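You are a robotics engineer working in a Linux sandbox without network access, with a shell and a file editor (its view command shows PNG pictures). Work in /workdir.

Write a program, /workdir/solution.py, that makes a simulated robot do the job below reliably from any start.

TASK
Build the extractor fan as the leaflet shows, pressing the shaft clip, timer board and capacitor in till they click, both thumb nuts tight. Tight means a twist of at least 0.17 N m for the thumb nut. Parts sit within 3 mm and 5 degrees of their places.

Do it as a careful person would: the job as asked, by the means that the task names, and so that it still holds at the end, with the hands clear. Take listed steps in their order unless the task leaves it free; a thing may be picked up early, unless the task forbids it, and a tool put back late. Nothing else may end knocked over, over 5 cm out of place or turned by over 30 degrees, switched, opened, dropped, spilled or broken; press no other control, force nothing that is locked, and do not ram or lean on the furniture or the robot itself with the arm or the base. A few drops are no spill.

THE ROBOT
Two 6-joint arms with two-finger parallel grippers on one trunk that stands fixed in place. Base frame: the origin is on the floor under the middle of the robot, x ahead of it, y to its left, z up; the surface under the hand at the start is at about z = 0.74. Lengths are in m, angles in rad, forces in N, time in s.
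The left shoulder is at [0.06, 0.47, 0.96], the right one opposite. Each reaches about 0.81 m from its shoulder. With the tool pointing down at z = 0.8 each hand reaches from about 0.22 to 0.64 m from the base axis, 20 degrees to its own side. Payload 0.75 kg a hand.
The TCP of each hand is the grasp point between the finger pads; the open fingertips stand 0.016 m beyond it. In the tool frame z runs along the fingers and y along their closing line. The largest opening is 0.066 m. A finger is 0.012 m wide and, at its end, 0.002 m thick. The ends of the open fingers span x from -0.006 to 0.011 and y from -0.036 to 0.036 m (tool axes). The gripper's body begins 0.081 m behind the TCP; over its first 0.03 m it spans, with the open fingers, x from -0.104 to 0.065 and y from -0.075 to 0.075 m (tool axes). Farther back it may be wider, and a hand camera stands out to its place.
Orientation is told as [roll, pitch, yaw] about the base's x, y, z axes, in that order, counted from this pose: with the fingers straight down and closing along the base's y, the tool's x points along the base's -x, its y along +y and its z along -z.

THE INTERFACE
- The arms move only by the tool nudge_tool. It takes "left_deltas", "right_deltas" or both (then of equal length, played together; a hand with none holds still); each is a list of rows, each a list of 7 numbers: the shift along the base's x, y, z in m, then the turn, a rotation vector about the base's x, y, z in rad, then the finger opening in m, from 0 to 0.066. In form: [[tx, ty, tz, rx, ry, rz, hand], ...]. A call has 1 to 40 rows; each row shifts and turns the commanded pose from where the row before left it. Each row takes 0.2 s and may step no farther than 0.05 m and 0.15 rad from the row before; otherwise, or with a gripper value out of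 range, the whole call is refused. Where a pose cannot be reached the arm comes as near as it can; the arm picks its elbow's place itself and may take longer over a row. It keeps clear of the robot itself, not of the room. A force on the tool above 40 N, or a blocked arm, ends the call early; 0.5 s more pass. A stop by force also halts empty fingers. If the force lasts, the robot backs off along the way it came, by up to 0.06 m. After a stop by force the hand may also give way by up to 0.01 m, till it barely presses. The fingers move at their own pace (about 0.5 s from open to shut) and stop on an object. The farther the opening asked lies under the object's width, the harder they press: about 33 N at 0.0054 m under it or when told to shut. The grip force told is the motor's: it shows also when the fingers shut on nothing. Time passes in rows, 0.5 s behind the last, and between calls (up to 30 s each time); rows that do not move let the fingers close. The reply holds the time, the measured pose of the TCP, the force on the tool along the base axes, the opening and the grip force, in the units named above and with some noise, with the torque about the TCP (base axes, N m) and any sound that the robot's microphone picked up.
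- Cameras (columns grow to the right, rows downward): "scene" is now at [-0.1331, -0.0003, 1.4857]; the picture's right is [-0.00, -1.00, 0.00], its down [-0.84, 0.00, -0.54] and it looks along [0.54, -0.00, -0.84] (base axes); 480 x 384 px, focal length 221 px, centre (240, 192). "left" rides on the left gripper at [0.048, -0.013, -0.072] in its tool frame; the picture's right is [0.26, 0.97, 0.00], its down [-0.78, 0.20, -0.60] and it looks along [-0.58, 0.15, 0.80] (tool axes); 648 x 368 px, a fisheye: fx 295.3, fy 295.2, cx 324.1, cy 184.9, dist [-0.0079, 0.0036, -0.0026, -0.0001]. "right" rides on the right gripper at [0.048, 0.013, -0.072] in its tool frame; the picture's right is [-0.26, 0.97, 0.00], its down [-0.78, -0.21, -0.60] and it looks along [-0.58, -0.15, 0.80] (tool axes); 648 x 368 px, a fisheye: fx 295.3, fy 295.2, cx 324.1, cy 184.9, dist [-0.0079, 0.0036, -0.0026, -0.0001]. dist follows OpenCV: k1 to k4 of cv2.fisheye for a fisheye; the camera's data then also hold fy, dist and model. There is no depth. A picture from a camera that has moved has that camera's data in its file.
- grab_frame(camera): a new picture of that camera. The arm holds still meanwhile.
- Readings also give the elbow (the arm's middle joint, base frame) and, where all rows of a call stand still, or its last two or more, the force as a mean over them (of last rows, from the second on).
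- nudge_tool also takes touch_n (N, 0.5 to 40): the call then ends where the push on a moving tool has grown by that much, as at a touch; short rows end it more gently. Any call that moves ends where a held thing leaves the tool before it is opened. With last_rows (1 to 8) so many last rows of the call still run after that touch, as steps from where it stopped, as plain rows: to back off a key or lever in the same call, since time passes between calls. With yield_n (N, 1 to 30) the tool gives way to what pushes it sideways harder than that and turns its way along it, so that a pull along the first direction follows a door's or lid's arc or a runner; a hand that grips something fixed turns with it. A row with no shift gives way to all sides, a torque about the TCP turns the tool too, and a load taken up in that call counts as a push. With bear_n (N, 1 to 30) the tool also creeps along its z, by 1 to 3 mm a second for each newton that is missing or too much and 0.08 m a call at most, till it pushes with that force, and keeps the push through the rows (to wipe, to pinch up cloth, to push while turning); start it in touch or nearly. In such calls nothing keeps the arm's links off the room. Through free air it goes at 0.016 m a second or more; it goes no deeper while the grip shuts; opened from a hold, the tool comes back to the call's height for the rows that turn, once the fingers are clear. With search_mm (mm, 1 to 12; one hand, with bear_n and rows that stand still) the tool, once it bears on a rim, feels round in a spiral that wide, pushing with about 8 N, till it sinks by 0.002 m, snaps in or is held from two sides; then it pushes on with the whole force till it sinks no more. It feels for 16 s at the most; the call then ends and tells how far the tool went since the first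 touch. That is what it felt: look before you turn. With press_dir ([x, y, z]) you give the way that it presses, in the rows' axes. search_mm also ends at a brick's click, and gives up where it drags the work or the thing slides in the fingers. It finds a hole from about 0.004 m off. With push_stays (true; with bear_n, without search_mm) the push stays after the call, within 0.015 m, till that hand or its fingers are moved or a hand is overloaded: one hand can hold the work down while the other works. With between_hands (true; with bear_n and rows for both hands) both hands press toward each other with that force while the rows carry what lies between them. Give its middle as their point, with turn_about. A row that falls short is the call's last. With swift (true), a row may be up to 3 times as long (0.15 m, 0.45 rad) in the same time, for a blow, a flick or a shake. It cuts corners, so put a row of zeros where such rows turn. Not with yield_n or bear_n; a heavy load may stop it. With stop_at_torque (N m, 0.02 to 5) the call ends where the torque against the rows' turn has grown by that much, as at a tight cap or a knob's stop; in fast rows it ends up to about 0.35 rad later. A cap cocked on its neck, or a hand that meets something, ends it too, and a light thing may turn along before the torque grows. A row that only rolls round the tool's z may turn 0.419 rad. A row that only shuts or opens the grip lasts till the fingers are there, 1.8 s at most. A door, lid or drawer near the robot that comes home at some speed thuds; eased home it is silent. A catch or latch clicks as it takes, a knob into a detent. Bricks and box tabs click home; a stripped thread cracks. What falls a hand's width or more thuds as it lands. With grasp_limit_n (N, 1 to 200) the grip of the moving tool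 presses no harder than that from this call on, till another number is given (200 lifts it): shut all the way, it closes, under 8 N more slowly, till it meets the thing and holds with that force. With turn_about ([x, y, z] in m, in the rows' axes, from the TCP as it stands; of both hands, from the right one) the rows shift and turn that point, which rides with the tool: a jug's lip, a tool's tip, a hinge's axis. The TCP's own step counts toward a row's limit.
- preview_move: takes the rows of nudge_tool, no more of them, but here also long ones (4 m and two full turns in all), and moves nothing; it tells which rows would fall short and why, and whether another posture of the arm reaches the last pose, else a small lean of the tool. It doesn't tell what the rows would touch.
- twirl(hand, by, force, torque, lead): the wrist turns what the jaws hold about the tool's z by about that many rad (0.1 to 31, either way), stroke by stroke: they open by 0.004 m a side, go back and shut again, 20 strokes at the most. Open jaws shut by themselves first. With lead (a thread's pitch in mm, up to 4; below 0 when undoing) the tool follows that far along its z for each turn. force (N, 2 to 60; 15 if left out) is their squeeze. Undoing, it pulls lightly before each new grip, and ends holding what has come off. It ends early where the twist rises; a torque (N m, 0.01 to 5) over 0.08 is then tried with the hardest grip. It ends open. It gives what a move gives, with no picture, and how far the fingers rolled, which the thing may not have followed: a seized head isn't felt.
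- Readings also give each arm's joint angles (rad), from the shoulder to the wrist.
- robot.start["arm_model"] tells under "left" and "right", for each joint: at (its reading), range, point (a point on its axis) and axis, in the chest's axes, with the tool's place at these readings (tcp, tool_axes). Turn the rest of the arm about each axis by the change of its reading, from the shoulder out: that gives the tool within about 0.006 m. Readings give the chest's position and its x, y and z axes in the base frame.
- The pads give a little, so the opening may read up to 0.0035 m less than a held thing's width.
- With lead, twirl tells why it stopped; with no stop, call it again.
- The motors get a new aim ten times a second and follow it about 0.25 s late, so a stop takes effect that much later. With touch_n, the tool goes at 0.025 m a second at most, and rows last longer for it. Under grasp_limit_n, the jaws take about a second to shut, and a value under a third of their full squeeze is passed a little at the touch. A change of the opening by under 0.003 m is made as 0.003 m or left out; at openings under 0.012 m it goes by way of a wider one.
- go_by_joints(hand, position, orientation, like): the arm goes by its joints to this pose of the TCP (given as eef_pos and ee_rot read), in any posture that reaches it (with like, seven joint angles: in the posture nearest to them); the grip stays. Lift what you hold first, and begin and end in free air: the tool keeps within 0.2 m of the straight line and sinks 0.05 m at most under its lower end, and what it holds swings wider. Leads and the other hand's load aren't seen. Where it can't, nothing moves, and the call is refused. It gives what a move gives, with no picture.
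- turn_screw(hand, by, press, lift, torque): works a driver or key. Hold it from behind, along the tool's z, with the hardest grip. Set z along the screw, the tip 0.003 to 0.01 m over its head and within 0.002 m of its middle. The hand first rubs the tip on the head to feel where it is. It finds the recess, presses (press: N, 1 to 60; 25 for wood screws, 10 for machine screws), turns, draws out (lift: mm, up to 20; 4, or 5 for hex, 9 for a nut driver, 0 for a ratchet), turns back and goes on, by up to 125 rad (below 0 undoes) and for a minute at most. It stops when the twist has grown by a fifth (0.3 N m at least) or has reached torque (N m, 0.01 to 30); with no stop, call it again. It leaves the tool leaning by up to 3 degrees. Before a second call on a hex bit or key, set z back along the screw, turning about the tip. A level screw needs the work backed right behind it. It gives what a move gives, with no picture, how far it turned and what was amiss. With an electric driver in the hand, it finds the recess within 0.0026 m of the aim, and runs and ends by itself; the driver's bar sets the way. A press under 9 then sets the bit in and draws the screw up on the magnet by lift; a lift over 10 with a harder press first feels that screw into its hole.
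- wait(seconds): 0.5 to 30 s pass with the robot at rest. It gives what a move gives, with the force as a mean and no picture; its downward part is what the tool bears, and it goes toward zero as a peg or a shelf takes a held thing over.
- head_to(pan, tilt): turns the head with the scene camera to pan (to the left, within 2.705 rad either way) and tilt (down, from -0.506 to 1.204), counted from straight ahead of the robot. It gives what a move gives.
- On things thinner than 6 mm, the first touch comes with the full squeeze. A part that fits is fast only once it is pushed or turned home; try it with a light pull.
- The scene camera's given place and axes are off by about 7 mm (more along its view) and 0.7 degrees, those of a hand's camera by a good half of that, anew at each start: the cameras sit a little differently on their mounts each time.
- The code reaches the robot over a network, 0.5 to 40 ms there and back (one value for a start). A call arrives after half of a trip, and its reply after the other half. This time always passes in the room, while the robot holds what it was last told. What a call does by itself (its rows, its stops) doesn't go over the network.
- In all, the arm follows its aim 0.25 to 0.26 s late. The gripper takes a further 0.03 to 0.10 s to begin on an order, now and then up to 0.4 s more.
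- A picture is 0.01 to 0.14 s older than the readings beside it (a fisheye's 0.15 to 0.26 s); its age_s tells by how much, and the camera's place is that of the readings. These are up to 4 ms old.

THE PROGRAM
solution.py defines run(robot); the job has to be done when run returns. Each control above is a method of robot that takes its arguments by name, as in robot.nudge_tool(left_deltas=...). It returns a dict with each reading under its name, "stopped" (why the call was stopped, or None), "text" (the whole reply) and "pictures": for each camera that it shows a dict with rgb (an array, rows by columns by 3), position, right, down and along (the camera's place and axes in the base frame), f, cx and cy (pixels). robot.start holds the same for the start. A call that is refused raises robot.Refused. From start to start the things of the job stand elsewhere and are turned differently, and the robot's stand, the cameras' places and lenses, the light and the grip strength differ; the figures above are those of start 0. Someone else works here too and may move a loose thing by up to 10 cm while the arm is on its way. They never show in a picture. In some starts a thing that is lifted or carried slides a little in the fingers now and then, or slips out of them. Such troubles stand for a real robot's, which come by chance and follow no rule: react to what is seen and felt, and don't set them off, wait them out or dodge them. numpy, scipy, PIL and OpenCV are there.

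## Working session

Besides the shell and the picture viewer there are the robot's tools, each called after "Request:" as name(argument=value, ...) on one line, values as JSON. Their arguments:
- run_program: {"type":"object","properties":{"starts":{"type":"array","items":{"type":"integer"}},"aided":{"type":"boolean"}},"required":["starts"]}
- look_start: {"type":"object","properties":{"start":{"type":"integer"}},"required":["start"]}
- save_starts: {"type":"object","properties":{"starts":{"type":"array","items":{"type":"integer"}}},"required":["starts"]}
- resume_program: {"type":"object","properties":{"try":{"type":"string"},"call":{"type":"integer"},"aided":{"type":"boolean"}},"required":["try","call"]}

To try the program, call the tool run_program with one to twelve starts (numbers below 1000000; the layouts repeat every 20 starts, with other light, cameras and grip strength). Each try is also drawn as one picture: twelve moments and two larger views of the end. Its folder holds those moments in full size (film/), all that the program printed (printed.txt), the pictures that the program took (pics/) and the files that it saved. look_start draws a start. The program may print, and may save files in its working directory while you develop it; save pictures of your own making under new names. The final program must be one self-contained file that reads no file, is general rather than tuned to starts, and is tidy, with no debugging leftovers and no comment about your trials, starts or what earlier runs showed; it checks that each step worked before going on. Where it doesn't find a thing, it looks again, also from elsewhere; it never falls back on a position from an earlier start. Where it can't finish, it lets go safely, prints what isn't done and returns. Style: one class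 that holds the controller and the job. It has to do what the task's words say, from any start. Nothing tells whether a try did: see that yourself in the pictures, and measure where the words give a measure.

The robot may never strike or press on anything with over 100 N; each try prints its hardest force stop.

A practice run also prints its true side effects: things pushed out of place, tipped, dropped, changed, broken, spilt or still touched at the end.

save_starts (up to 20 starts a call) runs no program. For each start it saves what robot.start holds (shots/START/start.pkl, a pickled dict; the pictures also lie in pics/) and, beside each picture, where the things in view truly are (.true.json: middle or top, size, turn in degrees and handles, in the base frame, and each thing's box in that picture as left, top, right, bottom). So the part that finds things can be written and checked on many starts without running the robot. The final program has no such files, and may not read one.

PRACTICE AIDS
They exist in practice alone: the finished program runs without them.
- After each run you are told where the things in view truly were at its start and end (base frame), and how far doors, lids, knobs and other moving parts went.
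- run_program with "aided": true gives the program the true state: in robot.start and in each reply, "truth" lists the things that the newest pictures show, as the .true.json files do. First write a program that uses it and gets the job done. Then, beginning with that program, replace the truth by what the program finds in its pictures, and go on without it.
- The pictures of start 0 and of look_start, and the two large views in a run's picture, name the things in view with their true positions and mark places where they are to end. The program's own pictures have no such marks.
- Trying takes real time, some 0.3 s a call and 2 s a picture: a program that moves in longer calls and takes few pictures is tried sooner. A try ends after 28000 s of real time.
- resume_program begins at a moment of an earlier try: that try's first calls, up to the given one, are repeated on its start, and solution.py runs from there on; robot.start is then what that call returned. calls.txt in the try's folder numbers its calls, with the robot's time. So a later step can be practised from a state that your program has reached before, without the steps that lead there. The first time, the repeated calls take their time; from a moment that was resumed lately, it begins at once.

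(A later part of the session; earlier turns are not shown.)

```bash
cd /workdir && cat src/cc_parts.py; cat build.py; cat dev/full.py
```

```text
# ---------------------------------------------------------------- how the parts are held and where they go
# Per part: the width between the fingers, the height of the fingertips on it, the squeeze (N), and in how many
# turns about its axis it is the same.
HANDLING = {"housing": (4, 40, 200, 1), "mount": (4, 10, 15, 24), "flap": (3, 51, 200, 1), "motor": (6, 25, 200, 24),
            "impeller": (16, 5, 200, 24), "clip": (15, 2.5, 200, 24), "capacitor": (25, 36, 200, 24),
            "board": (1.6, 43, 200, 1), "ring": (52, 4.5, 20, 24), "filter": (58, 4, 20, 24),
            "cover": (34.5, 28.5, 200, 2), "nut": (24, 3, 200, 24)}
# Per part, in the leaflet's order: where it sits in the housing, how far above that it may first meet its seat, below
# which height it has surely entered, and how hard it is pressed in (N).
SEATS = {"mount": ((*AXIS, 4), 8, 4.5, 10), "flap": ((-48.9, 64.1, 4), 51, 42, 8),
         "motor": ((*AXIS, 4), 18, 14, 18), "impeller": ((*AXIS, 26), 24, 20, 12),
         "clip": ((*AXIS, 41), 9, 5.5, 20), "board": ((60, -34, 6), 17, 10.5, 20),
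         "capacitor": ((*SOCKET, 4), 17, 13.5, 20), "ring": ((*AXIS, 50.3), 6, 2.5, 5),
         "filter": ((*AXIS, 53), 12, 8, 5), "cover": ((0, 0, 46), 15, 11, 6),
         "nut 1": ((*STUDS[0], 77.3), 7, 3.5, 3), "nut 2": ((*STUDS[1], 77.3), 7, 3.5, 3)}
# For parts that can lie on their side or stand on their head: the radius and the height of what they roll on.
ROLLING = {"capacitor": (12.5, 54), "clip": (7.4, 11.7), "nut": (12, 14), "mount": (23, 17.3), "motor": (18, 20.4)}
CLICKING = ("clip", "board", "capacitor")
STANDING = ("flap", "board")
NUTS = ("nut 1", "nut 2")
# Per part, in the order in which they are looked for: its colour against the table's (warmth, greenness,
# brightness), a radius that it fills, one that it leaves free, and the height at which that holds.
LOOKS = {"housing": ((-0.53, -0.04, 0.4), 70, 125, 30), "cover": ((-0.53, -0.04, 0.6), 72, 122, 22),
         "board": ((-0.5, 0.23, 0), 10, 32, 50), "flap": ((0.35, 0.16, 0.15), 10, 32, 45),
         "ring": ((-0.6, -0.05, 0.3), 50, 57, 3), "impeller": ((-1.2, -0.03, 0.1), 34, 44, 12),
         "filter": ((-0.55, -0.04, 0.5), 25, 33, 12), "capacitor": ((-0.55, -0.05, 0.65), 15, 33, 15),
         "mount": ((-0.4, -0.05, -0.55), 23, 29, 10), "clip": ((0.4, -0.42, 0), 6, 12, 7),
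         "nut": ((-0.55, -0.04, 0.6), 10, 17, 10), "motor": ((-0.42, -0.05, 0.3), 17, 24, 16)}
PARTS = (*list(LOOKS)[:-2], *NUTS, "motor")
# For parts whose outline is the same both ways round: the half turn, points on the marked face, its normal, and
# weights (of the three tints, of how much the face looks up, and of 1) whose sum is positive for the marked face.
MARKS = {"capacitor": (pose((0, 0, 54), (np.pi, 0, 0)), circle(5, 54, count=8), UP, (0, 0, -3, 3, -2.25)),
         "board": (pose(turn=(0, 0, np.pi)), corners((1,), (-16, -12, -8, 8, 12, 16), (21, 25, 29)), (1, 0, 0),
                   (0, -5, 0, 0, 1.5))}
# How far a part may lie from where it was taken (mm and degrees along and about the tool's axes), and after a slide.
PLAY = {"housing": (3, 1, 2, 2, 4, 4), "cover": (0.8, 0.6, 1, 1, 1.5, 1.5), "mount": (1, 0.6, 1, 1.5, 2, 1.5)}
FIRM, SLIDE = (0.6, 0.5, 0.9, 0.5, 1, 0.5), (2.5, 0, 5, 0, 4, 0)
RELAY_COST, LEEWAY = 1.5, 3.0
# The nuts: twists (N m), the wrist's roll to either side and the turn before which none can be home (rad), then the
# thread's pitch and length and the fingers' opening round a nut.
TIGHT, SNUG, STROKE, RUN_DOWN, PITCH, THREAD, ROUND_NUT = 0.2, 0.15, 2.2, 34.0, 0.8, 5.0, 42.0
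PECKS = np.vstack([np.zeros((2, 3)), circle(1.0, count=5), circle(2.0, count=8)])
DRIFTS = [pose(shift, (0, 0, turn)) for shift, turn in zip(circle(10, count=4), (0.12, -0.12, -0.12, 0.12))]
LEANS = (0, 0.2, 0.4, 0.6, 0.75, 0.9)
SURVEY = ((290, 100, -0.3), (440, 170, -0.2), (540, 280, 0.15), (440, 380, -0.3), (440, 560, -0.3), (290, 500, -0.3))
SIDES = ((0, 0.1), (0, 0.5), (0.7, 0.45), (0.9, 0), (1.9, 0), (-0.7, 0.45), (-0.9, 0), (-1.9, 0))
PLATFORM = [box((0, 192), (-620, 620), (0, 108))]
LEAFLET = [box((x, x + 20), (-700, 500), (0, 2 * (x - 750))) for x in range(770, 900, 20)]


def kind_of(name):
    return name.split()[0]


@cache
def footprint(name):
    """Points on a part's outside, close enough together to check it against the map."""
    points = np.vstack([corner for _, corner in SHAPES[kind_of(name)]["solids"]])
    low, high = points.min(0), points.max(0)
    grid = corners(*[np.linspace(a, b, int((b - a) / 10) + 2) for a, b in zip(low[:2], high[:2])], (low[2], high[2]))
    if name != "holder" and HANDLING[kind_of(name)][3] > 2:
        grid = np.vstack([grid[norm(grid[:, :2], axis=1) < high[0]], circle(high[0], low[2], count=24),
                          circle(high[0], high[2], count=24)])
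    return grid


def pinch(tips, heading, lean, ahead=2.0):
    """The tool pose that has the pads round an upright line, with the fingertips reaching down to this point of it."""
    return tool_at(tips + (7 * np.cos(lean) + 5.5 * abs(np.sin(lean))) * UP, heading, lean) @ pose((-ahead, 0, -9))


@cache
def grasps(name):
    """The ways to hold a part: the tool's pose in the part's frame, the width between the fingers and a cost."""
    kind = kind_of(name)
    width, tips = HANDLING[kind][:2]

    def grasp(x, y, heading, lean, cost=0.0):
        return pinch((x, y, tips), heading, lean, 0 if kind == "nut" else 2), width, cost

    if kind == "housing":
        return [grasp(AXIS[0] + 54 * np.cos(a), 54 * np.sin(a), a + side, lean, 1.5 * a * a)
                for a in np.linspace(-0.9, 0.9, 7) for side in (-np.pi / 2, np.pi / 2) for lean in LEANS[:5]]
    if kind in STANDING:
        along = 0 if kind == "flap" else np.pi / 2
        return [grasp(0, 0, along + flip, lean) for flip in (0, np.pi) for lean in (-0.4, -0.2, *LEANS[:5])]
    if kind == "mount":
        return [grasp(0, 21, 0, lean) for lean in LEANS]
    if kind == "cover":
        return [grasp(0, 0, heading, lean) for heading in np.arange(12) * np.pi / 12 for lean in (*LEANS, 1.0)]
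    return [grasp(0, 0, 0, lean) for lean in LEANS[:1 if kind == "capacitor" else None]]


@cache
def slants(name):
    """More ways to hold a part that is not upright: at slopes that serve to turn it up, and askew to reach far."""
    radius, height = ROLLING[kind_of(name)]

    def grasp(z, slope, depth, skew=0.0):
        return pose((0, 0, z), (skew, 0, 0)) @ tool_at((0, 0, 0), 0, np.radians(slope)) @ pose((-2, 0, depth - TIP))

    if name != "capacitor":
        return [(grasp(height / 2 + max(8.5 - height / 2, 0) * np.sign(90 - slope), side * slope, 3.5), 2 * radius, 0.0)
                for slope in (38, 52, 70, 90, 110, 128, 142, 170) for side in (-1, 1)]
    return [*[(grasp(z, side * slope, 6), 2 * radius, abs(z - 30) / 40)
              for z in (30, 14, 44) for slope in (38, 45, 55, 70, 90, 110, 125, 135, 142) for side in (-1, 1)],
            *[(pose(turn=(0, 0, turn)) @ grasp(27, 0, depth, side * np.pi / 2), height, 2.5 - depth / 3)
              for turn in (0, np.pi / 24) for side in (-1, 1) for depth in (6, 0)],
            *[(grasp(z, slope, depth, side * skew), height, cost) for slope in (-142, -38, 38, 142) for side in (-1, 1)
              for z, depth, skew, cost in ((27, 3, 1.1, 3.0), (13, 6, 0.4, 4.0), (41, 6, 0.4, 4.0))]]


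def tampers(name):
    """The ways to press on a fitted part with the shut fingertips, as grasps of the housing."""
    top = np.add(SEATS[name][0], footprint(name)[:, 2].max() * UP)
    headings = (0, np.pi) if name == "board" else np.arange(12) * np.pi / 6
    return [(tool_at(top, heading, lean) @ pose((-2, 0, -TIP)), 0.0, 0.0) for heading in headings for lean in (0, 0.2)]


def levellers(angle):
    """The ways to take the wall of the fitted mount at about this angle, as grasps of the housing."""
    return [(pinch((AXIS[0] + 20.5 * np.cos(a), 20.5 * np.sin(a), 14), a + side, lean), 12.5, 3 * abs(a - angle))
            for a in angle + np.linspace(-1.5, 1.5, 11) for side in (-np.pi / 2, np.pi / 2) for lean in LEANS[:3]]


@cache
def braces(name):
    """Tool poses in the housing's frame that hold the other stud, out of the way of a hand that turns this nut."""
    x, y, _ = SEATS[name][0]
    tools = [pinch((-x, -y, 75.3), heading, lean)
             for heading in np.arange(24) * np.pi / 12 for lean in (0.2, 0.4, 0.6, 0.75)]
    return np.array([tool for tool in tools if norm(apply(tool, HAND_SKIN)[:, :2] - (x, y), axis=1).min() > 132])


def twist_goal(count):
    """The twist at which to stop after so many firm strokes: first more than most grips hold, then ever less."""
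    return TIGHT + 0.22 * 0.6 ** count


def equivalents(name, place):
    count = HANDLING[kind_of(name)][3]
    return np.array([place @ pose(turn=(0, 0, 2 * np.pi * i / count)) for i in range(count)])


def rests(name, x, y, tipped):
    """The ways in which a part can be at a spot on the table; the flap and the board stand in their holder."""
    turns = np.arange(12) * np.pi / 6
    if tipped:
        radius, height = ROLLING[kind_of(name)]
        lying = pose((0, 0, radius), (0, np.pi / 2, 0)) @ pose((0, 0, -height / 2))
        upset = [flat(x, y) @ pose((0, 0, height), (np.pi, 0, 0))] if name in ("clip", *NUTS) else []
        return [flat(x, y), *[flat(x, y, yaw) @ lying for yaw in turns], *upset]
    if name in STANDING:
        return [flat(x, y, yaw, TABLE + 10) for yaw in turns[:6]]
    return [flat(x, y, yaw) for yaw in turns[:{"cover": 6, "housing": 12}.get(name, 1)]]
"""python3 build.py [final | dev/eX.py [runs/RUN/stateN.pkl]]"""
import sys,glob,re,base64,zlib
src=''.join(open(f).read() for f in sorted(glob.glob('src/*.py'))).replace('#INIT\n','')
open('core.py','w').write(src)
if sys.argv[1:]==['final']:
    src=re.sub(r'^ *self\.note\(.*\n','',src,flags=re.M).rstrip('\n')+'\n\n\ndef run(robot):\n    FanBuilder(robot).build()\n'
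    src=re.sub(r'\n{4,}','\n\n\n',src)
elif len(sys.argv)>1:
    src=src+open('dev/hooks.py').read()+open(sys.argv[1]).read()
    src+='\nSTATE=%r\n'%(base64.b64encode(zlib.compress(open(sys.argv[2],'rb').read())) if len(sys.argv)>2 else None)
open('solution.py','w').write(src); compile(src,'solution.py','exec')
def experiment(b):
    """whole job with truth logging where available"""
    persist=b.persist
    def p(step,*a):
        b.log('=====',step.__name__,*a); b.state(f'state{b.n}.pkl')
        try: persist(step,*a)
        except b.Failed as e: b.log('FAILED',e); raise
        if a: true_rel(b,a[0])
        if a and a[0]=='filter':
            for n in ('mount','flap','motor','impeller','clip','board','capacitor','ring'): true_rel(b,n)
        if step.__name__=='find_parts' and b.truth:
            T={}
            for v in b.views:
                b.truth=v['truth']
                for n in b.where:
                    if b.tr(kind_of(n)): T[n]=min([(round(norm(apply(b.where[n],footprint(n).mean(0))[:2]-c[:2]))) for c,_,_ in b.tr(kind_of(n))]+[T.get(n,999)])
            b.log('errors',T)
    b.persist=p
    b.build()
```

```bash
cd /workdir && grep -n "fasten nut 2" runs/056_start1019/out.txt; awk '/===== fasten nut 2/{f=1} f' runs/056_start1019/out.txt | grep -E "turn|firm|slipped|brace|tightened" | tail -70 | cut -c1-190
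```

```text
582:[915 1531s] ===== fasten nut 2
[1076 1848s] turn nut 2 37.0 0.4 0.02 22.1 [ 0.62 -0.38 -0.3 ] [-0.11, -0.12, 7.2] [0.17, -0.34, -2.92]
[1077 1850s] turn nut 2 37.3 0.1 0.04 22.1 [ 0.62 -0.78 -0.6 ] [-0.09, 0.1, 7.77] [0.44, -0.99, -3.99]
[1078 1851s] turn nut 2 37.6 -0.2 0.03 22.1 [ 0.42 -0.88 -0.7 ] [-0.07, 0.75, 7.18] [1.05, -1.46, -3.01]
[1079 1853s] turn nut 2 37.9 -0.5 0.11 22.1 [ 0.32 -0.88 -0.7 ] [-0.47, 0.61, 7.42] [0.49, -1.74, -4.27]
[1080 1854s] turn nut 2 38.2 -0.8 0.13 22.1 [ 0.12 -0.78 -0.7 ] [-0.49, -0.61, 7.71] [0.71, -0.76, -4.73]
[1081 1856s] turn nut 2 38.35 -0.95 0.12 22.1 [ 0.22 -0.58 -0.7 ] [-0.7, 1.24, 8.26] [1.12, -2.08, -5.39]
[1082 1857s] turn nut 2 38.5 -1.1 0.17 22.1 [ 0.52 -0.38 -0.7 ] [-0.28, -0.31, 7.49] [0.72, -0.04, -4.63]
[1083 1858s] turn nut 2 38.65 -1.25 0.17 22.1 [ 0.42 -0.28 -0.7 ] [-0.41, -0.5, 8.32] [0.92, -0.21, -4.93]
[1084 1860s] turn nut 2 38.8 -1.4 0.11 22.1 [ 0.42 -0.08 -0.7 ] [-0.41, -0.23, 9.25] [1.35, -1.33, -5.5]
[1085 1862s] turn nut 2 38.95 -1.55 0.19 22.1 [ 0.92  0.42 -0.7 ] [-0.21, 0.79, 7.06] [1.02, -0.99, -5.02]
[1086 1863s] turn nut 2 39.1 -1.7 0.25 22.1 [ 0.82  0.42 -0.7 ] [-0.52, -0.01, 7.26] [1.23, 0.15, -4.53]
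[1087 1864s] turn nut 2 39.25 -1.85 0.23 22.2 [ 1.32  0.52 -0.7 ] [-0.34, -0.06, 7.99] [0.75, 0.28, -4.77]
[1088 1866s] turn nut 2 39.4 -2.0 0.23 22.2 [ 1.52  0.82 -0.8 ] [-0.13, -0.2, 7.79] [1.41, -0.29, -4.26]
[1089 1867s] turn nut 2 39.55 -2.15 0.22 22.7 [ 1.41  1.52 -0.6 ] [0.46, -0.47, 7.64] [0.31, 0.93, -2.99]
[1090 1868s] turn nut 2 39.6 -2.2 0.18 22.8 [ 1.21  1.62 -0.1 ] [-0.82, -1.3, 10.24] [-0.1, 1.31, -5.08]
[1090 1868s] firm nut 2 [0.25]
[1099 1886s] turn nut 2 39.75 2.05 0.05 22.1 [-0.18 -1.38  0.4 ] [-0.05, 0.65, 5.26] [0.06, -1.78, -0.16]
[1100 1887s] turn nut 2 39.9 1.9 0.13 21.5 [-0.98 -1.78  0.4 ] [-0.04, 1.22, 5.02] [-0.38, -1.84, 0.21]
[1101 1888s] firm nut 2 [0.25 0.15]
[1107 1897s] turn nut 2 40.05 2.05 0.02 20.4 [-0.38 -2.18  0.4 ] [-0.12, 2.68, 5.49] [0.23, -3.96, -1.43]
[1108 1899s] firm nut 2 [0.25 0.15 0.15]
[1116 1909s] slipped 0.0
[1120 1916s] tightened nut 2 [0.25 0.15 0.15] 0.25
[1133 1936s] brace right 0.09 0.4 23.1 [-0.41 -0.68 -2.42]
[1152 1965s] turn nut 2 40.2 2.05 0.11 22.7 [-0.33  0.77  0.23] [0.59, 0.73, 7.7] [-0.25, -0.65, 0.27]
[1153 1966s] turn nut 2 40.35 1.9 0.11 22.9 [-0.82 -0.13 -0.18] [0.27, 0.89, 7.61] [-0.93, -0.37, 2.76]
[1154 1967s] turn nut 2 40.5 1.75 0.0 22.7 [-0.82 -0.03 -0.18] [-0.11, 0.99, 8.83] [-1.93, 0.57, -1.0]
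[1155 1969s] turn nut 2 40.65 1.6 0.07 22.0 [-1.12 -0.23 -0.18] [0.27, 0.87, 7.81] [-1.25, 0.4, -0.71]
[1156 1970s] turn nut 2 40.8 1.45 0.1 22.0 [-0.82  0.07 -0.08] [0.24, 0.94, 8.3] [-1.25, 1.18, -0.62]
[1157 1971s] turn nut 2 40.95 1.3 0.1 22.2 [-0.82  0.17 -0.08] [0.05, 0.38, 8.17] [-0.92, 1.06, -0.74]
[1158 1973s] turn nut 2 41.1 1.15 0.0 21.3 [-1.32  0.77  0.03] [0.31, -0.19, 9.48] [-2.33, 2.84, 1.65]
[1159 1974s] turn nut 2 41.25 1.0 0.11 20.7 [-1.22  1.18  0.03] [-0.47, -1.0, 11.11] [-3.75, 5.17, 2.13]
[1160 1975s] firm nut 2 [0.25 0.15 0.15 0.15]
[1169 1988s] turn nut 2 41.4 2.05 0.1 22.0 [ 0.97 -0.73  0.71] [0.96, 2.1, 6.0] [1.21, -2.02, 4.36]
[1170 1990s] turn nut 2 41.55 1.9 0.09 22.2 [ 0.58 -1.02  0.72] [-0.41, 1.39, 6.79] [-0.78, 0.7, 1.74]
[1171 1991s] turn nut 2 41.7 1.75 -0.01 21.8 [-1.11 -1.73  0.42] [0.81, 0.44, 6.44] [-1.11, -0.35, 2.06]
[1172 1992s] turn nut 2 41.85 1.6 0.08 20.8 [-2.61 -2.33  0.62] [0.67, 0.51, 6.49] [-2.12, 0.6, 1.73]
[1173 1994s] firm nut 2 [0.25 0.15 0.15 0.15 0.15]
[1179 2003s] slipped 18.4
[1183 2010s] tightened nut 2 [0.25 0.15 0.15 0.15 0.15] 0.25
[1194 2028s] brace right 0.09 0.4 23.1 [-0.92 -0.51 -2.86]
[1212 2055s] turn nut 2 42.0 2.05 0.05 22.0 [-0.87 -0.7  -0.04] [0.57, 0.23, 8.76] [0.99, -1.47, -0.82]
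[1213 2057s] turn nut 2 42.15 1.9 0.05 22.1 [-0.17  0.2   0.06] [0.58, 1.75, 9.52] [-0.21, -0.79, -1.46]
[1214 2058s] turn nut 2 42.3 1.75 0.13 22.1 [-0.17  0.2  -0.04] [1.15, 0.63, 8.59] [-0.14, -0.52, -0.23]
[1215 2059s] turn nut 2 42.45 1.6 0.13 22.2 [0.33 0.4  0.16] [-0.18, 0.81, 9.32] [-0.2, -0.04, -4.32]
[1216 2061s] turn nut 2 42.6 1.45 0.07 22.6 [-0.47 -0.    0.06] [0.1, 1.67, 8.4] [0.44, -1.9, -1.45]
[1217 2062s] turn nut 2 42.75 1.3 0.05 22.1 [-1.07  0.4   0.16] [1.26, 1.28, 8.19] [-1.19, -0.41, -2.55]
[1218 2063s] turn nut 2 42.9 1.15 0.14 21.5 [-1.07  0.9   0.16] [1.01, -0.49, 9.65] [-2.41, 3.16, -0.78]
[1219 2065s] turn nut 2 43.05 1.0 -0.01 21.0 [-0.67  1.2  -0.13] [0.56, -0.54, 9.93] [-2.87, 4.02, 0.89]
[1220 2066s] firm nut 2 [0.25 0.15 0.15 0.15 0.15 0.15]
[1229 2079s] turn nut 2 43.2 2.05 0.1 22.3 [ 1.03 -0.9   0.16] [0.51, 1.82, 5.61] [0.98, -2.89, -1.6]
[1230 2081s] turn nut 2 43.35 1.9 0.03 21.5 [-0.76 -1.8   0.06] [0.33, 0.65, 5.92] [1.55, -3.28, -2.98]
[1231 2082s] turn nut 2 43.5 1.75 0.05 20.9 [-1.76 -2.51  0.16] [0.18, 1.64, 4.65] [-0.43, -1.86, -1.41]
[1232 2084s] firm nut 2 [0.25 0.15 0.15 0.15 0.15 0.15 0.15]
[1240 2095s] slipped 0.0
[1244 2102s] tightened nut 2 [0.25 0.15 0.15 0.15 0.15 0.15 0.15] 0.25
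[1259 2125s] brace right 0.08 0.4 23.1 [-0.69 -0.86 -2.98]
[1278 2154s] turn nut 2 43.65 2.05 0.13 22.1 [0.69 0.33 0.4 ] [0.16, 0.48, 7.7] [-0.32, 0.93, 1.21]
[1279 2155s] turn nut 2 43.8 1.9 0.14 22.6 [-0.11 -0.68  0.4 ] [0.3, 0.37, 7.87] [-0.52, 0.77, 0.98]
[1280 2156s] turn nut 2 43.95 1.75 0.04 22.2 [-1.5  -1.48  0.3 ] [0.27, 1.17, 7.12] [-0.57, -2.44, 0.31]
[1281 2158s] turn nut 2 44.1 1.6 0.09 21.5 [-1.4  -1.38  0.3 ] [0.33, 1.44, 6.86] [-0.4, -2.28, 0.05]
[1282 2159s] turn nut 2 44.25 1.45 -0.02 21.0 [-2.8  -1.78  0.3 ] [0.51, 1.54, 6.8] [-0.94, -1.55, 0.47]
[1283 2160s] firm nut 2 [0.25 0.15 0.15 0.15 0.15 0.15 0.15 0.15]
[1292 2173s] turn nut 2 44.4 2.05 0.08 22.0 [ 0.4  -0.77  0.5 ] [-0.26, 1.8, 7.81] [1.46, -3.32, -3.11]
[1293 2174s] turn nut 2 44.55 1.9 0.09 22.1 [ 0.69 -0.38  0.3 ] [0.03, 1.8, 6.42] [0.09, -1.48, 1.48]
[1294 2176s] turn nut 2 44.7 1.75 -0.04 21.7 [-1.1  -1.08  0.3 ] [0.36, 0.51, 8.12] [0.47, -1.69, -1.96]
[1295 2177s] turn nut 2 44.85 1.6 0.07 20.9 [-2.3  -1.48  0.4 ] [0.07, 1.8, 8.35] [-1.15, -1.78, -0.33]
[1296 2179s] firm nut 2 [0.25 0.15 0.15 0.15 0.15 0.15 0.15 0.15 0.15]
[1304 2190s] slipped 0.0
[1308 2197s] tightened nut 2 [0.25 0.15 0.15 0.15 0.15 0.15 0.15 0.15 0.15] 0.25
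```

```bash
cd /workdir && awk '/===== fasten nut 2/{f=1} f' runs/056_start1028/out.txt | grep -E "turn|firm|slipped|brace|tightened" | tail -60 | cut -c1-190; cat nuts.py; cat dev/e75.py
```

```text
[1030 1775s] turn nut 2 38.65 -1.25 0.18 21.8 [-1.96  0.51 -1.23] [0.14, 0.42, 11.13] [0.58, 2.7, 0.47]
[1031 1776s] turn nut 2 38.8 -1.4 0.24 21.8 [-1.96  0.41 -0.04] [0.5, -0.13, 11.17] [-0.07, 0.94, -0.54]
[1032 1778s] turn nut 2 38.95 -1.55 0.18 21.8 [-3.17  1.32 -1.02] [-0.03, -0.29, 7.99] [-0.96, -0.11, -0.19]
[1033 1779s] turn nut 2 39.1 -1.7 0.25 21.8 [-3.17  1.32 -1.22] [-0.51, -0.59, 9.2] [-0.66, -0.34, -0.05]
[1034 1780s] turn nut 2 39.25 -1.85 0.27 21.8 [-3.17  1.32 -1.22] [0.49, -0.23, 9.54] [-0.5, 1.08, -0.01]
[1035 1782s] turn nut 2 39.4 -2.0 0.28 21.8 [-3.27  1.32 -1.13] [-0.36, -0.95, 9.93] [-0.57, -0.69, -0.14]
[1035 1782s] firm nut 2 [0.28]
[1044 1799s] turn nut 2 39.55 2.05 0.08 22.6 [-1.27 -0.79 -0.45] [0.06, -1.21, 7.5] [-1.04, -2.91, 0.37]
[1045 1800s] turn nut 2 39.7 1.9 0.11 21.8 [-0.76 -0.89 -0.47] [0.04, -0.94, 8.31] [-0.88, -3.61, 1.48]
[1046 1802s] turn nut 2 39.85 1.75 0.27 21.8 [-0.26 -0.69 -0.46] [0.65, -0.33, 9.19] [1.11, 2.34, -0.57]
[1047 1803s] turn nut 2 40.0 1.6 0.23 22.2 [ 0.85 -0.6  -0.75] [0.74, -0.5, 9.17] [1.66, 2.29, 0.59]
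[1048 1804s] firm nut 2 [0.28 0.27]
[1056 1816s] slipped 0.0
[1060 1822s] tightened nut 2 [0.28 0.27] 0.28
[1072 1845s] brace left 0.3 0.59 23.3 [-0.14  0.38 -3.25]
[1091 1875s] turn nut 2 40.15 2.05 0.03 22.6 [ 0.17 -0.82 -0.8 ] [0.44, 0.47, 12.37] [0.99, 1.86, -0.02]
[1092 1876s] turn nut 2 40.3 1.9 -0.0 22.2 [ 0.98 -0.53 -0.78] [0.72, 0.64, 12.85] [1.41, 2.55, 0.05]
[1093 1878s] turn nut 2 40.45 1.75 0.1 21.8 [ 0.98 -0.53 -0.78] [-0.48, -0.71, 11.97] [1.55, 2.7, -0.04]
[1094 1879s] turn nut 2 40.6 1.6 0.12 21.8 [0.68 0.18 0.22] [0.41, -0.93, 11.84] [0.58, 1.24, -4.13]
[1095 1880s] turn nut 2 40.75 1.45 0.17 21.8 [-0.22  0.48  0.03] [0.26, -0.59, 11.69] [1.23, 3.25, 0.3]
[1096 1882s] turn nut 2 40.9 1.3 0.09 21.8 [-0.22  0.58 -0.17] [0.32, -0.63, 12.58] [0.86, 3.28, -0.02]
[1097 1883s] turn nut 2 41.05 1.15 0.16 21.8 [-0.11  0.68 -0.17] [1.06, -0.49, 12.65] [0.56, 3.92, 0.15]
[1098 1884s] turn nut 2 41.2 1.0 0.1 21.8 [-0.31  0.78 -0.26] [0.13, -0.74, 11.15] [1.07, 4.34, -0.03]
[1099 1886s] turn nut 2 41.35 0.85 0.13 21.8 [-0.41  0.38 -0.26] [-0.66, -0.68, 11.62] [0.99, 2.41, 0.13]
[1100 1887s] turn nut 2 41.5 0.7 0.14 21.8 [-0.7   0.48 -0.26] [0.57, -0.6, 11.56] [-0.3, -1.26, 0.13]
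[1101 1889s] turn nut 2 41.65 0.55 0.11 22.2 [-0.81  0.48 -0.26] [0.17, -1.36, 11.59] [0.32, 0.64, -0.41]
[1102 1890s] turn nut 2 41.8 0.4 0.15 22.2 [-0.91  0.48 -0.26] [1.45, -0.19, 11.92] [-0.48, 0.36, 0.02]
[1103 1891s] turn nut 2 41.95 0.25 0.19 22.2 [-1.52  0.88 -0.67] [0.23, 0.17, 12.87] [-0.53, 0.32, -0.09]
[1104 1893s] turn nut 2 42.1 0.1 0.14 22.6 [-2.13 -0.31 -0.79] [1.28, -0.1, 12.44] [-0.04, 1.65, -0.07]
[1105 1894s] turn nut 2 42.25 -0.05 0.11 22.2 [-3.22 -1.11 -0.81] [1.81, 0.52, 12.78] [-1.58, -2.42, 2.69]
[1106 1895s] turn nut 2 42.4 -0.2 0.12 21.5 [-4.74 -0.8  -0.92] [1.52, 1.01, 13.14] [-3.52, -5.77, 2.93]
[1106 1895s] firm nut 2 [0.28 0.27 0.19]
[1115 1911s] turn nut 2 42.55 2.05 0.11 22.2 [0.99 1.47 0.27] [0.07, -1.08, 10.91] [1.63, 2.1, 0.98]
[1116 1912s] turn nut 2 42.7 1.9 0.1 22.2 [2.11 0.66 0.26] [0.43, -1.58, 10.79] [1.0, 1.43, 0.23]
[1117 1914s] firm nut 2 [0.28 0.27 0.19 0.15]
[1125 1924s] slipped 0.0
[1129 1931s] tightened nut 2 [0.28 0.27 0.19 0.15] 0.28
[1142 1955s] brace left 0.58 0.59 23.3 [-0.22  0.06 -3.51]
[1161 1985s] turn nut 2 42.85 2.05 0.17 21.8 [0.41 1.03 1.57] [-0.06, -0.43, 11.46] [0.3, 1.1, 2.35]
[1162 1986s] turn nut 2 43.0 1.9 0.18 22.2 [0.72 0.92 1.58] [0.07, -0.81, 10.65] [1.78, 2.21, 0.19]
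[1163 1988s] turn nut 2 43.15 1.75 0.15 22.6 [2.15 0.51 1.78] [0.11, -1.72, 10.88] [1.91, 2.28, 0.05]
[1164 1989s] firm nut 2 [0.28 0.27 0.19 0.15 0.18]
[1173 2002s] turn nut 2 43.3 2.05 0.12 21.8 [ 1.41 -0.39 -3.05] [0.69, -0.66, 1.21] [1.67, 4.32, -3.3]
[1174 2003s] turn nut 2 43.45 1.9 0.12 21.8 [ 0.   -0.68 -2.77] [1.12, -0.63, 1.21] [0.97, 2.13, -4.48]
[1175 2004s] turn nut 2 43.6 1.75 0.14 22.2 [ 0.81 -0.68 -2.08] [1.26, -1.9, 1.62] [1.36, 2.79, -5.58]
[1176 2006s] firm nut 2 [0.28 0.27 0.19 0.15 0.18 0.15]
[1185 2019s] turn nut 2 43.75 2.05 0.08 21.5 [ 2.02 -0.19  0.15] [0.38, -1.96, 1.49] [0.4, -0.31, 0.62]
[1186 2020s] turn nut 2 43.9 1.9 0.11 21.1 [ 3.72 -1.    0.25] [0.91, -2.89, 0.66] [2.59, 1.88, -3.42]
[1187 2022s] firm nut 2 [0.28 0.27 0.19 0.15 0.18 0.15 0.15]
[1196 2034s] firm nut 2 [0.28 0.27 0.19 0.15 0.18 0.15 0.15 0.15]
[1203 2045s] tightened nut 2 [0.28 0.27 0.19 0.15 0.18 0.15 0.15 0.15] 0.28
[1218 2072s] brace left 0.96 0.59 23.3 [ 0.44  0.16 -2.95]
[1237 2102s] turn nut 2 44.05 2.05 0.07 22.6 [-0.32  0.54  2.07] [-0.84, -0.25, 9.13] [-1.19, -2.02, 2.95]
[1238 2103s] turn nut 2 44.2 1.9 0.08 21.8 [-0.15  0.65  2.07] [-0.87, -0.23, 9.46] [0.11, 2.41, -1.01]
[1239 2105s] turn nut 2 44.35 1.75 0.18 22.2 [0.88 0.94 2.35] [-1.19, -0.29, 9.15] [0.15, -0.81, -3.5]
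[1240 2106s] turn nut 2 44.5 1.6 0.2 22.6 [1.39 0.93 2.26] [-1.34, -0.45, 9.1] [2.64, 3.65, -2.32]
[1241 2108s] firm nut 2 [0.28 0.27 0.19 0.15 0.18 0.15 0.15 0.15 0.2 ]
[1250 2120s] firm nut 2 [0.28 0.27 0.19 0.15 0.18 0.15 0.15 0.15 0.2  0.15]
[1258 2131s] slipped 0.0
[1262 2138s] tightened nut 2 [0.28 0.27 0.19 0.15 0.18 0.15 0.15 0.15 0.2  0.15] 0.28
"python3 nt.py PREFIX... : true turn of each nut beyond a whole number of turns"
import sys,pickle,glob,re,numpy as np
from core import *
for pre in sys.argv[1:]:
  for r in sorted(glob.glob(f'runs/{pre}_*')):
    V=pickle.load(open(r+'/views.pkl','rb'))['views']
    for f in sorted(glob.glob(r+'/views[23].pkl')): V+=pickle.load(open(f,'rb'))
    L=open(r+'/out.txt').read()
    for k,st in enumerate(STUDS):
        ys=[]
        for v in V:
            H=[t for t in v['truth'] if t['name']=='fan housing']
            if not H: continue
            h=np.array(H[0]['centre'])*1000; T=flat(h[0],h[1],np.radians(H[0]['yaw']))@pose((0,-11.5,0))
            for t in v['truth']:
                c=apply(inv(T),np.array(t['centre'])*1000)
                if t['name']=='thumb nut' and norm(c[:2]-st)<3 and 83<c[2]<87: ys.append(t['yaw']-H[0]['yaw'])
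        E=[m for m in re.findall(r'TRUE nut %d \[ *(\S+) +(\S+) +(\S+) *\] (\S+)'%(k+1),L) if abs(float(m[0])-st[0])<3 and abs(float(m[1])-st[1])<3]
        tw=[(float(a),float(b)) for a,b in re.findall(r'turn nut %d (\S+) \S+ (\S+)'%(k+1),L)]
        if ys and E:
            base=np.mean([b for a,b in tw if a<36])
            print(r[5:],k+1,'turn',round((ys[0]-float(E[-1][3])+90)%360-90),'z',E[-1][2],'base %.2f'%base,sorted(b for a,b in tw)[-3:],tw[-1][0])
def nut_state(b,name):
    for cam in ('left','right'):
        r=b.robot.grab_frame(camera=cam); b.n+=1; b.truth=r.get('truth',[])
        if b.tr('nut') and b.tr('housing'):
            for c,yaw,tilt in b.tr('nut'):
                p=apply(inv(b.true_place('housing')),c)
                if norm(p[:2]-SEATS[name][0][:2])<5: return p,round(yaw-b.tr('housing')[0][1])%360,b.tr('housing')[0][1]
def watch(b):
    def note(*w):
        _note(b,*w)
        if w[0] in('firm','tightened'): b.log('   true',w[0],nut_state(b,w[1]),nut_state(b,'nut 1') if w[1]=='nut 2' else '')
        if w[0]=='brace': b.log('   true0',[nut_state(b,n) for n in NUTS if n in b.fitted])
    b.note=note
def experiment(b):
    watch(b)
    b.persist(b.find_parts); b.persist(b.place_housing); b.persist(b.install,'cover')
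    for n in NUTS:
        b.log('===== fasten',n); b.state(f'state{b.n}.pkl'); b.persist(b.fasten,n); true_rel(b,n)
```

```bash
cd /workdir && ls -t dev | head -12; for f in $(ls -t dev/e*.py | head -7); do echo "--- $f"; cat $f; done; ls runs | awk -F_ '{print $1}' | uniq -c | tail -12
```

```text
e75.py
e74.py
e73.py
e72.py
e71.py
e70.py
rays.py
e62.py
e61.py
hooks.py
e60.py
e31.py
--- dev/e75.py
def nut_state(b,name):
    for cam in ('left','right'):
        r=b.robot.grab_frame(camera=cam); b.n+=1; b.truth=r.get('truth',[])
        if b.tr('nut') and b.tr('housing'):
            for c,yaw,tilt in b.tr('nut'):
                p=apply(inv(b.true_place('housing')),c)
                if norm(p[:2]-SEATS[name][0][:2])<5: return p,round(yaw-b.tr('housing')[0][1])%360,b.tr('housing')[0][1]
def watch(b):
    def note(*w):
        _note(b,*w)
        if w[0] in('firm','tightened'): b.log('   true',w[0],nut_state(b,w[1]),nut_state(b,'nut 1') if w[1]=='nut 2' else '')
        if w[0]=='brace': b.log('   true0',[nut_state(b,n) for n in NUTS if n in b.fitted])
    b.note=note
def experiment(b):
    watch(b)
    b.persist(b.find_parts); b.persist(b.place_housing); b.persist(b.install,'cover')
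    for n in NUTS:
        b.log('===== fasten',n); b.state(f'state{b.n}.pkl'); b.persist(b.fasten,n); true_rel(b,n)
--- dev/e74.py
def nut_state(b,name):
    for cam in ('left','right'):
        r=b.robot.grab_frame(camera=cam); b.n+=1; b.truth=r.get('truth',[])
        if b.tr('nut') and b.tr('housing'):
            for c,yaw,tilt in b.tr('nut'):
                p=apply(inv(b.true_place('housing')),c)
                if norm(p[:2]-SEATS[name][0][:2])<5: return p,round(yaw-b.tr('housing')[0][1]),b.tr('housing')[0][1]
def watch(b):
    def note(*w):
        _note(b,*w)
        if w[0]=='turn' and (w[2]>36.9 or w[2]<1.2): b.log('   true',nut_state(b,w[1]))
        if w[0]=='brace': b.log('   true0',[nut_state(b,n) for n in NUTS])
    b.note=note
def spin(b,h,a):
    z=b.aim[h][:3,2]; k=int(abs(a)/0.41)+1; o=b.opening[h]/1000
    rows=[[0.,0.,0.,*map(float,z*a/k),o]]*k+[[0.]*6+[o]]*2
    r=b.call('nudge_tool',**{h+'_deltas':rows}); b.aim[h]=b.aim[h]@pose(turn=(0,0,a))
    if r['stopped']: b.resync(h)
def ang(b,n):
    if b.tr('nut') and b.tr('housing'):
        for c,yaw,tilt in b.tr('nut'):
            p=apply(inv(b.true_place('housing')),c)
            if norm(p[:2]-SEATS[n][0][:2])<5: return round(p[2]),round(yaw-b.tr('housing')[0][1])%360,tilt
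def fast(b,h,n,P,count,sign):
    for i in range(count):
        b.settle(h,upright(h,P[0],sign*STROKE),0.8,2)
        if b.grip(h,0,200)<19: raise b.Failed('lost nut')
        spin(b,h,sign*2*STROKE); P[0]=np.r_[(apply(b.tool(h),(0,0,8))+P[0])[:2]/2,P[0][2]]
        b.grip(h,ROUND_NUT)
        if i<count-1 or sign>0: spin(b,h,-sign*2*STROKE)
def cur(b,h,P): return wrap(heading_of(b.tool(h))-bearing(h,P[0]))
def ramp(b,h,n,P,idle,tag):
    out=[]; t=35.2; peak=0
    for s in range(4):
        b.settle(h,upright(h,P[0],STROKE),0.6,3); b.grip(h,0,200); c=STROKE
        while c>0.01-STROKE:
            step=min(0.15 if peak>0.11 else 0.3 if t>36 else 1.1,c+STROKE); b.roll(h,P[0],c,c-step); c-=step; t+=step
            w=b.reading[h+'_torque'][2]-idle; peak=max(peak,w)
            if t>36.5: out.append('%.1f:%d@%s'%(t,round(w*100),(ang(b,n) or [0,'?'])[1]))
            if w>0.2: out.append('('+','.join('%d'%round(100*(b.call('wait',seconds=0.5)[h+'_torque'][2]-idle)) for _ in range(3))+')')
            if peak>0.3 or peak>max(w+0.08,0.2) or norm((b.tool(h)[:3,3]-P[0])[:2])>4.5: break
        b.grip(h,ROUND_NUT)
        if peak>0.2: break
        spin(b,h,cur(b,h,P)-STROKE)
    b.log('RAMP',tag,' '.join(out))
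def experiment(b):
    b.persist(b.find_parts); b.persist(b.place_housing)
    cover=b.where['cover'][0,3]*1000%2<1
    if cover: b.persist(b.install,'cover')
    n='nut 1'; b.persist(b.install,n); h=b.brace(n); P=[b.sight_nut(h,n)]; b.log('COVER',cover,h)
    b.roll(h,P[0]+18*UP,STROKE+0.5,STROKE); idle=np.mean([b.call('wait',seconds=0.5)[h+'_torque'][2] for _ in range(10)])
    for v in '0ABDC':
        if v!='0':
            spin(b,h,cur(b,h,P)+STROKE); fast(b,h,n,P,10,-1)
        T=upright(h,P[0],STROKE); b.settle(h,T,0.6,4); b.log(v,'before',ang(b,n)); b.grip(h,0,200); b.log(v,'gripped',ang(b,n),b.width(h))
        if v in 'ABC':
            T=b.tool(h); b.settle(h,raised(T,2.5),0.5,3); b.log(v,'lifted',ang(b,n),b.load(h))
        if v=='A':
            b.press(h,T,8); b.log('pressed',b.load(h),ang(b,n)); spin(b,h,2*STROKE); b.press(h,b.tool(h),1,2,8)
        elif v=='B':
            b.drive(h,b.course(h,[upright(h,T[:3,3]+z*UP,s) for z,s in zip(np.linspace(2.5,-1.5,33),np.linspace(STROKE,-STROKE,33))]),learn=False)
        else:
            if v=='C': b.grip(h,ROUND_NUT); b.settle(h,T,0.6,4); b.grip(h,0,200)
            for i in range(4): b.roll(h,P[0],STROKE-1.1*i,STROKE-1.1*i-1.1)
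        b.log(v,'first',ang(b,n),b.load(h)); b.grip(h,ROUND_NUT); b.move(h,raised(b.tool(h),2),3); spin(b,h,-2*STROKE)
        fast(b,h,n,P,7,1); ramp(b,h,n,P,idle,v)
    spin(b,h,cur(b,h,P)-1.0); b.settle(h,upright(h,P[0],1.0),0.6,3)
    r=b.call('twirl',hand=h,by=2.0,force=33,torque=0.3,lead=0.8); b.log('TWIRL',ang(b,n),r['stopped'])
--- dev/e73.py
def nut_state(b,name):
    for cam in ('left','right'):
        r=b.robot.grab_frame(camera=cam); b.n+=1; b.truth=r.get('truth',[])
        if b.tr('nut') and b.tr('housing'):
            for c,yaw,tilt in b.tr('nut'):
                p=apply(inv(b.true_place('housing')),c)
                if norm(p[:2]-SEATS[name][0][:2])<5: return p,round(yaw-b.tr('housing')[0][1]),b.tr('housing')[0][1]
def watch(b):
    def note(*w):
        _note(b,*w)
        if w[0]=='turn' and (w[2]>36.9 or w[2]<1.2): b.log('   true',nut_state(b,w[1]))
        if w[0]=='brace': b.log('   true0',[nut_state(b,n) for n in NUTS])
    b.note=note
def tw(b,h,k=4): 
    R=[b.call('wait',seconds=0.5) for _ in range(k)]
    return np.mean([r[h+'_torque'][2] for r in R]),np.mean([r[h+'_mean force'] for r in R],0)
def sweep(b,h,n,point,spins,idle):
    b.settle(h,upright(h,point,spins[0]),0.4,5); b.grip(h,0,200); b.log('grip',b.width(h),tw(b,h)[0]-idle,nut_state(b,n))
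    for a,c in zip(spins[:-1],spins[1:]):
        b.roll(h,point,a,c); t,f=tw(b,h); d=b.tool(h)[:3,3]-point
        b.log('spin',c,'twist %.3f'%(t-idle),f,b.width(h),d,(nut_state(b,n) or [0])[1:])
        if norm(d[:2])>4.5: break
    b.grip(h,ROUND_NUT); return c
def experiment(b):
    screw,sight,P=b.screw,b.sight_nut,[]
    def s(h,n): P.append(sight(h,n)); return P[-1]
    def sc(h,n):
        b.log('true0',nut_state(b,n)); screw(h,n); b.log('true1',nut_state(b,n))
        T=np.array(b.twists[n]); k=np.argmax(T>0.225) if T.max()>0.225 else len(T)
        if ((T[:k]>0.11).sum()>=4):
            b.log('SOFT',h,n); point=P[-1]
            b.grip(h,ROUND_NUT); b.move(h,raised(b.tool(h),9),3)
            b.roll(h,point+9*UP,wrap(heading_of(b.tool(h))-bearing(h,point)),-1.0,True); idle=tw(b,h,10)[0]
            c=sweep(b,h,n,point,np.r_[-1.0+0.2*np.arange(13),1.4-0.12*np.arange(1,27)],idle)
    b.sight_nut,b.screw=s,sc
    b.persist(b.find_parts); b.persist(b.place_housing); b.persist(b.install,'cover')
    for n in NUTS:
        b.log('===== fasten',n); b.state(f'state{b.n}.pkl'); b.persist(b.fasten,n); true_rel(b,n)
--- dev/e72.py
def experiment(b):
    h='left'
    b.opening={'left':0.0,'right':0.0}
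    for i in range(3):
        r=b.call('wait',seconds=1); b.log(r['left_mean force'],r['left_torque'],r['right_mean force'])
    for c in ('left','right','scene'): b.robot.grab_frame(camera=c)
    b.resync(h)
    b.grip(h,40); r=b.call('wait',seconds=1); b.log('open',r['left_mean force'],r['left_torque'],b.tool(h)[:3,3])
    T=b.tool(h); b.robot.grab_frame(camera='left')
    b.move(h,raised(T,10),3); r=b.call('wait',seconds=1); b.log('up',r['left_mean force'],r['left_torque'],b.tool(h)[:3,3])
    b.log('gap',b.lower(h,raised(T,-6),4,1.5))
    b.move(h,raised(T,10),3); b.settle(h,raised(T,4)); b.grip(h,0,200)
    for i in range(8):
        b.move(h,pose(T[:3,3])@pose(turn=(0,0,-0.15*(i+1)))@pose(-T[:3,3])@raised(T,4),learn=False); b.log('turn',b.reading['left_torque'],b.reading['left_mean force'])
--- dev/e71.py
def nut_state(b,name):
    for cam in ('left','right'):
        r=b.robot.grab_frame(camera=cam); b.n+=1; b.truth=r.get('truth',[])
        if b.tr('nut') and b.tr('housing'):
            for c,yaw,tilt in b.tr('nut'):
                p=apply(inv(b.true_place('housing')),c)
                if norm(p[:2]-SEATS[name][0][:2])<5: return p,round(yaw-b.tr('housing')[0][1]),b.tr('housing')[0][1]
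def watch(b):
    def note(*w):
        _note(b,*w)
        if w[0]=='turn' and (w[2]>36.9 or w[2]<1.2): b.log('   true',nut_state(b,w[1]))
        if w[0]=='brace': b.log('   true0',[nut_state(b,n) for n in NUTS])
    b.note=note
TIGHT,SNUG=0.5,0.5
def experiment(b):
    watch(b)
    n='nut 2'
    b.install(n); hand=b.brace(n); b.state(f'state{b.n}.pkl'); b.screw(hand,n)
    b.state(f'state{b.n}.pkl')
--- dev/e70.py
def nut_state(b,name):
    for cam in ('left','right'):
        r=b.robot.grab_frame(camera=cam); b.n+=1; b.truth=r.get('truth',[])
        if b.tr('nut') and b.tr('housing'):
            for c,yaw,tilt in b.tr('nut'):
                p=apply(inv(b.true_place('housing')),c)
                if norm(p[:2]-SEATS[name][0][:2])<5: return p,round(yaw-b.tr('housing')[0][1]),b.tr('housing')[0][1]
def watch(b):
    def note(*w):
        _note(b,*w)
        if w[0]=='turn' and (w[2]>36.9 or w[2]<1.2): b.log('   true',nut_state(b,w[1]))
        if w[0]=='brace': b.log('   true0',[nut_state(b,n) for n in NUTS])
    b.note=note
def experiment(b):
    watch(b)
    b.persist(b.find_parts); b.persist(b.place_housing)
    for n in NUTS:
        b.log('===== fasten',n); b.state(f'state{b.n}.pkl'); b.persist(b.fasten,n)
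--- dev/e62.py
def experiment(b):
    """fetch the far capacitor"""
    goal=b.best_rest('capacitor',b.heights('capacitor'))
    P=[p for p in b.free_places('capacitor',b.heights('capacitor')) if p[2,2]>0.9 and 290<p[0,3]<490]; goal=min(P,key=lambda p:abs(p[1,3]+200))
    b.persist(lambda: b.set_down(b.bring('capacitor',goal,False),goal)); b.look('left'); b.look('right'); b.log('TRUE',b.tr('capacitor'))
     12 045
      1 046
      1 047
     12 048
      2 049
      1 050
      1 051
      1 052
      8 053
      4 054
      8 055
     12 056
```

```bash
cd /workdir && timeout 500 python3 nuts.py 056
```

```text
056_start1007 1 turn 16 z 79. base 0.02 [0.28, 0.28, 0.32] 38.5
056_start1007 2 turn 108 z 79. base 0.03 [0.28, 0.3, 0.35] 39.75
056_start1012 1 turn 17 z 79. base 0.03 [0.24, 0.29, 0.32] 39.55
056_start1012 2 turn 109 z 79. base -0.00 [0.29, 0.29, 0.31] 40.45
056_start1013 1 turn 16 z 79. base 0.01 [0.25, 0.26, 0.29] 39.4
056_start1013 2 turn 106 z 79. base 0.03 [0.27, 0.29, 0.29] 41.05
056_start1016 1 turn 30 z 79. base 0.04 [0.26, 0.29, 0.3] 44.4
056_start1016 2 turn 113 z 79. base 0.01 [0.3, 0.31, 0.32] 40.45
056_start1018 1 turn 12 z 79. base 0.02 [0.22, 0.25, 0.25] 38.8
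056_start1018 2 turn 150 z 79. base 0.05 [0.25, 0.28, 0.29] 44.35
056_start1019 1 turn 16 z 79. base 0.04 [0.23, 0.32, 0.39] 38.35
056_start1019 2 turn 142 z 79. base 0.02 [0.23, 0.23, 0.25] 44.85
056_start1025 1 turn 19 z 79. base 0.03 [0.35, 0.35, 0.38] 38.8
056_start1025 2 turn 108 z 79. base 0.03 [0.29, 0.29, 0.31] 41.25
056_start1028 1 turn 10 z 79. base 0.03 [0.26, 0.29, 0.35] 39.1
056_start1028 2 turn 194 z 79. base 0.05 [0.27, 0.27, 0.28] 44.5
056_start1030 1 turn 16 z 79. base 0.03 [0.25, 0.27, 0.3] 39.4
056_start1030 2 turn 118 z 79. base 0.04 [0.22, 0.22, 0.24] 42.0
056_start1034 1 turn 30 z 79. base 0.02 [0.27, 0.27, 0.31] 41.95
056_start1034 2 turn 89 z 79. base 0.03 [0.23, 0.29, 0.29] 40.5
```

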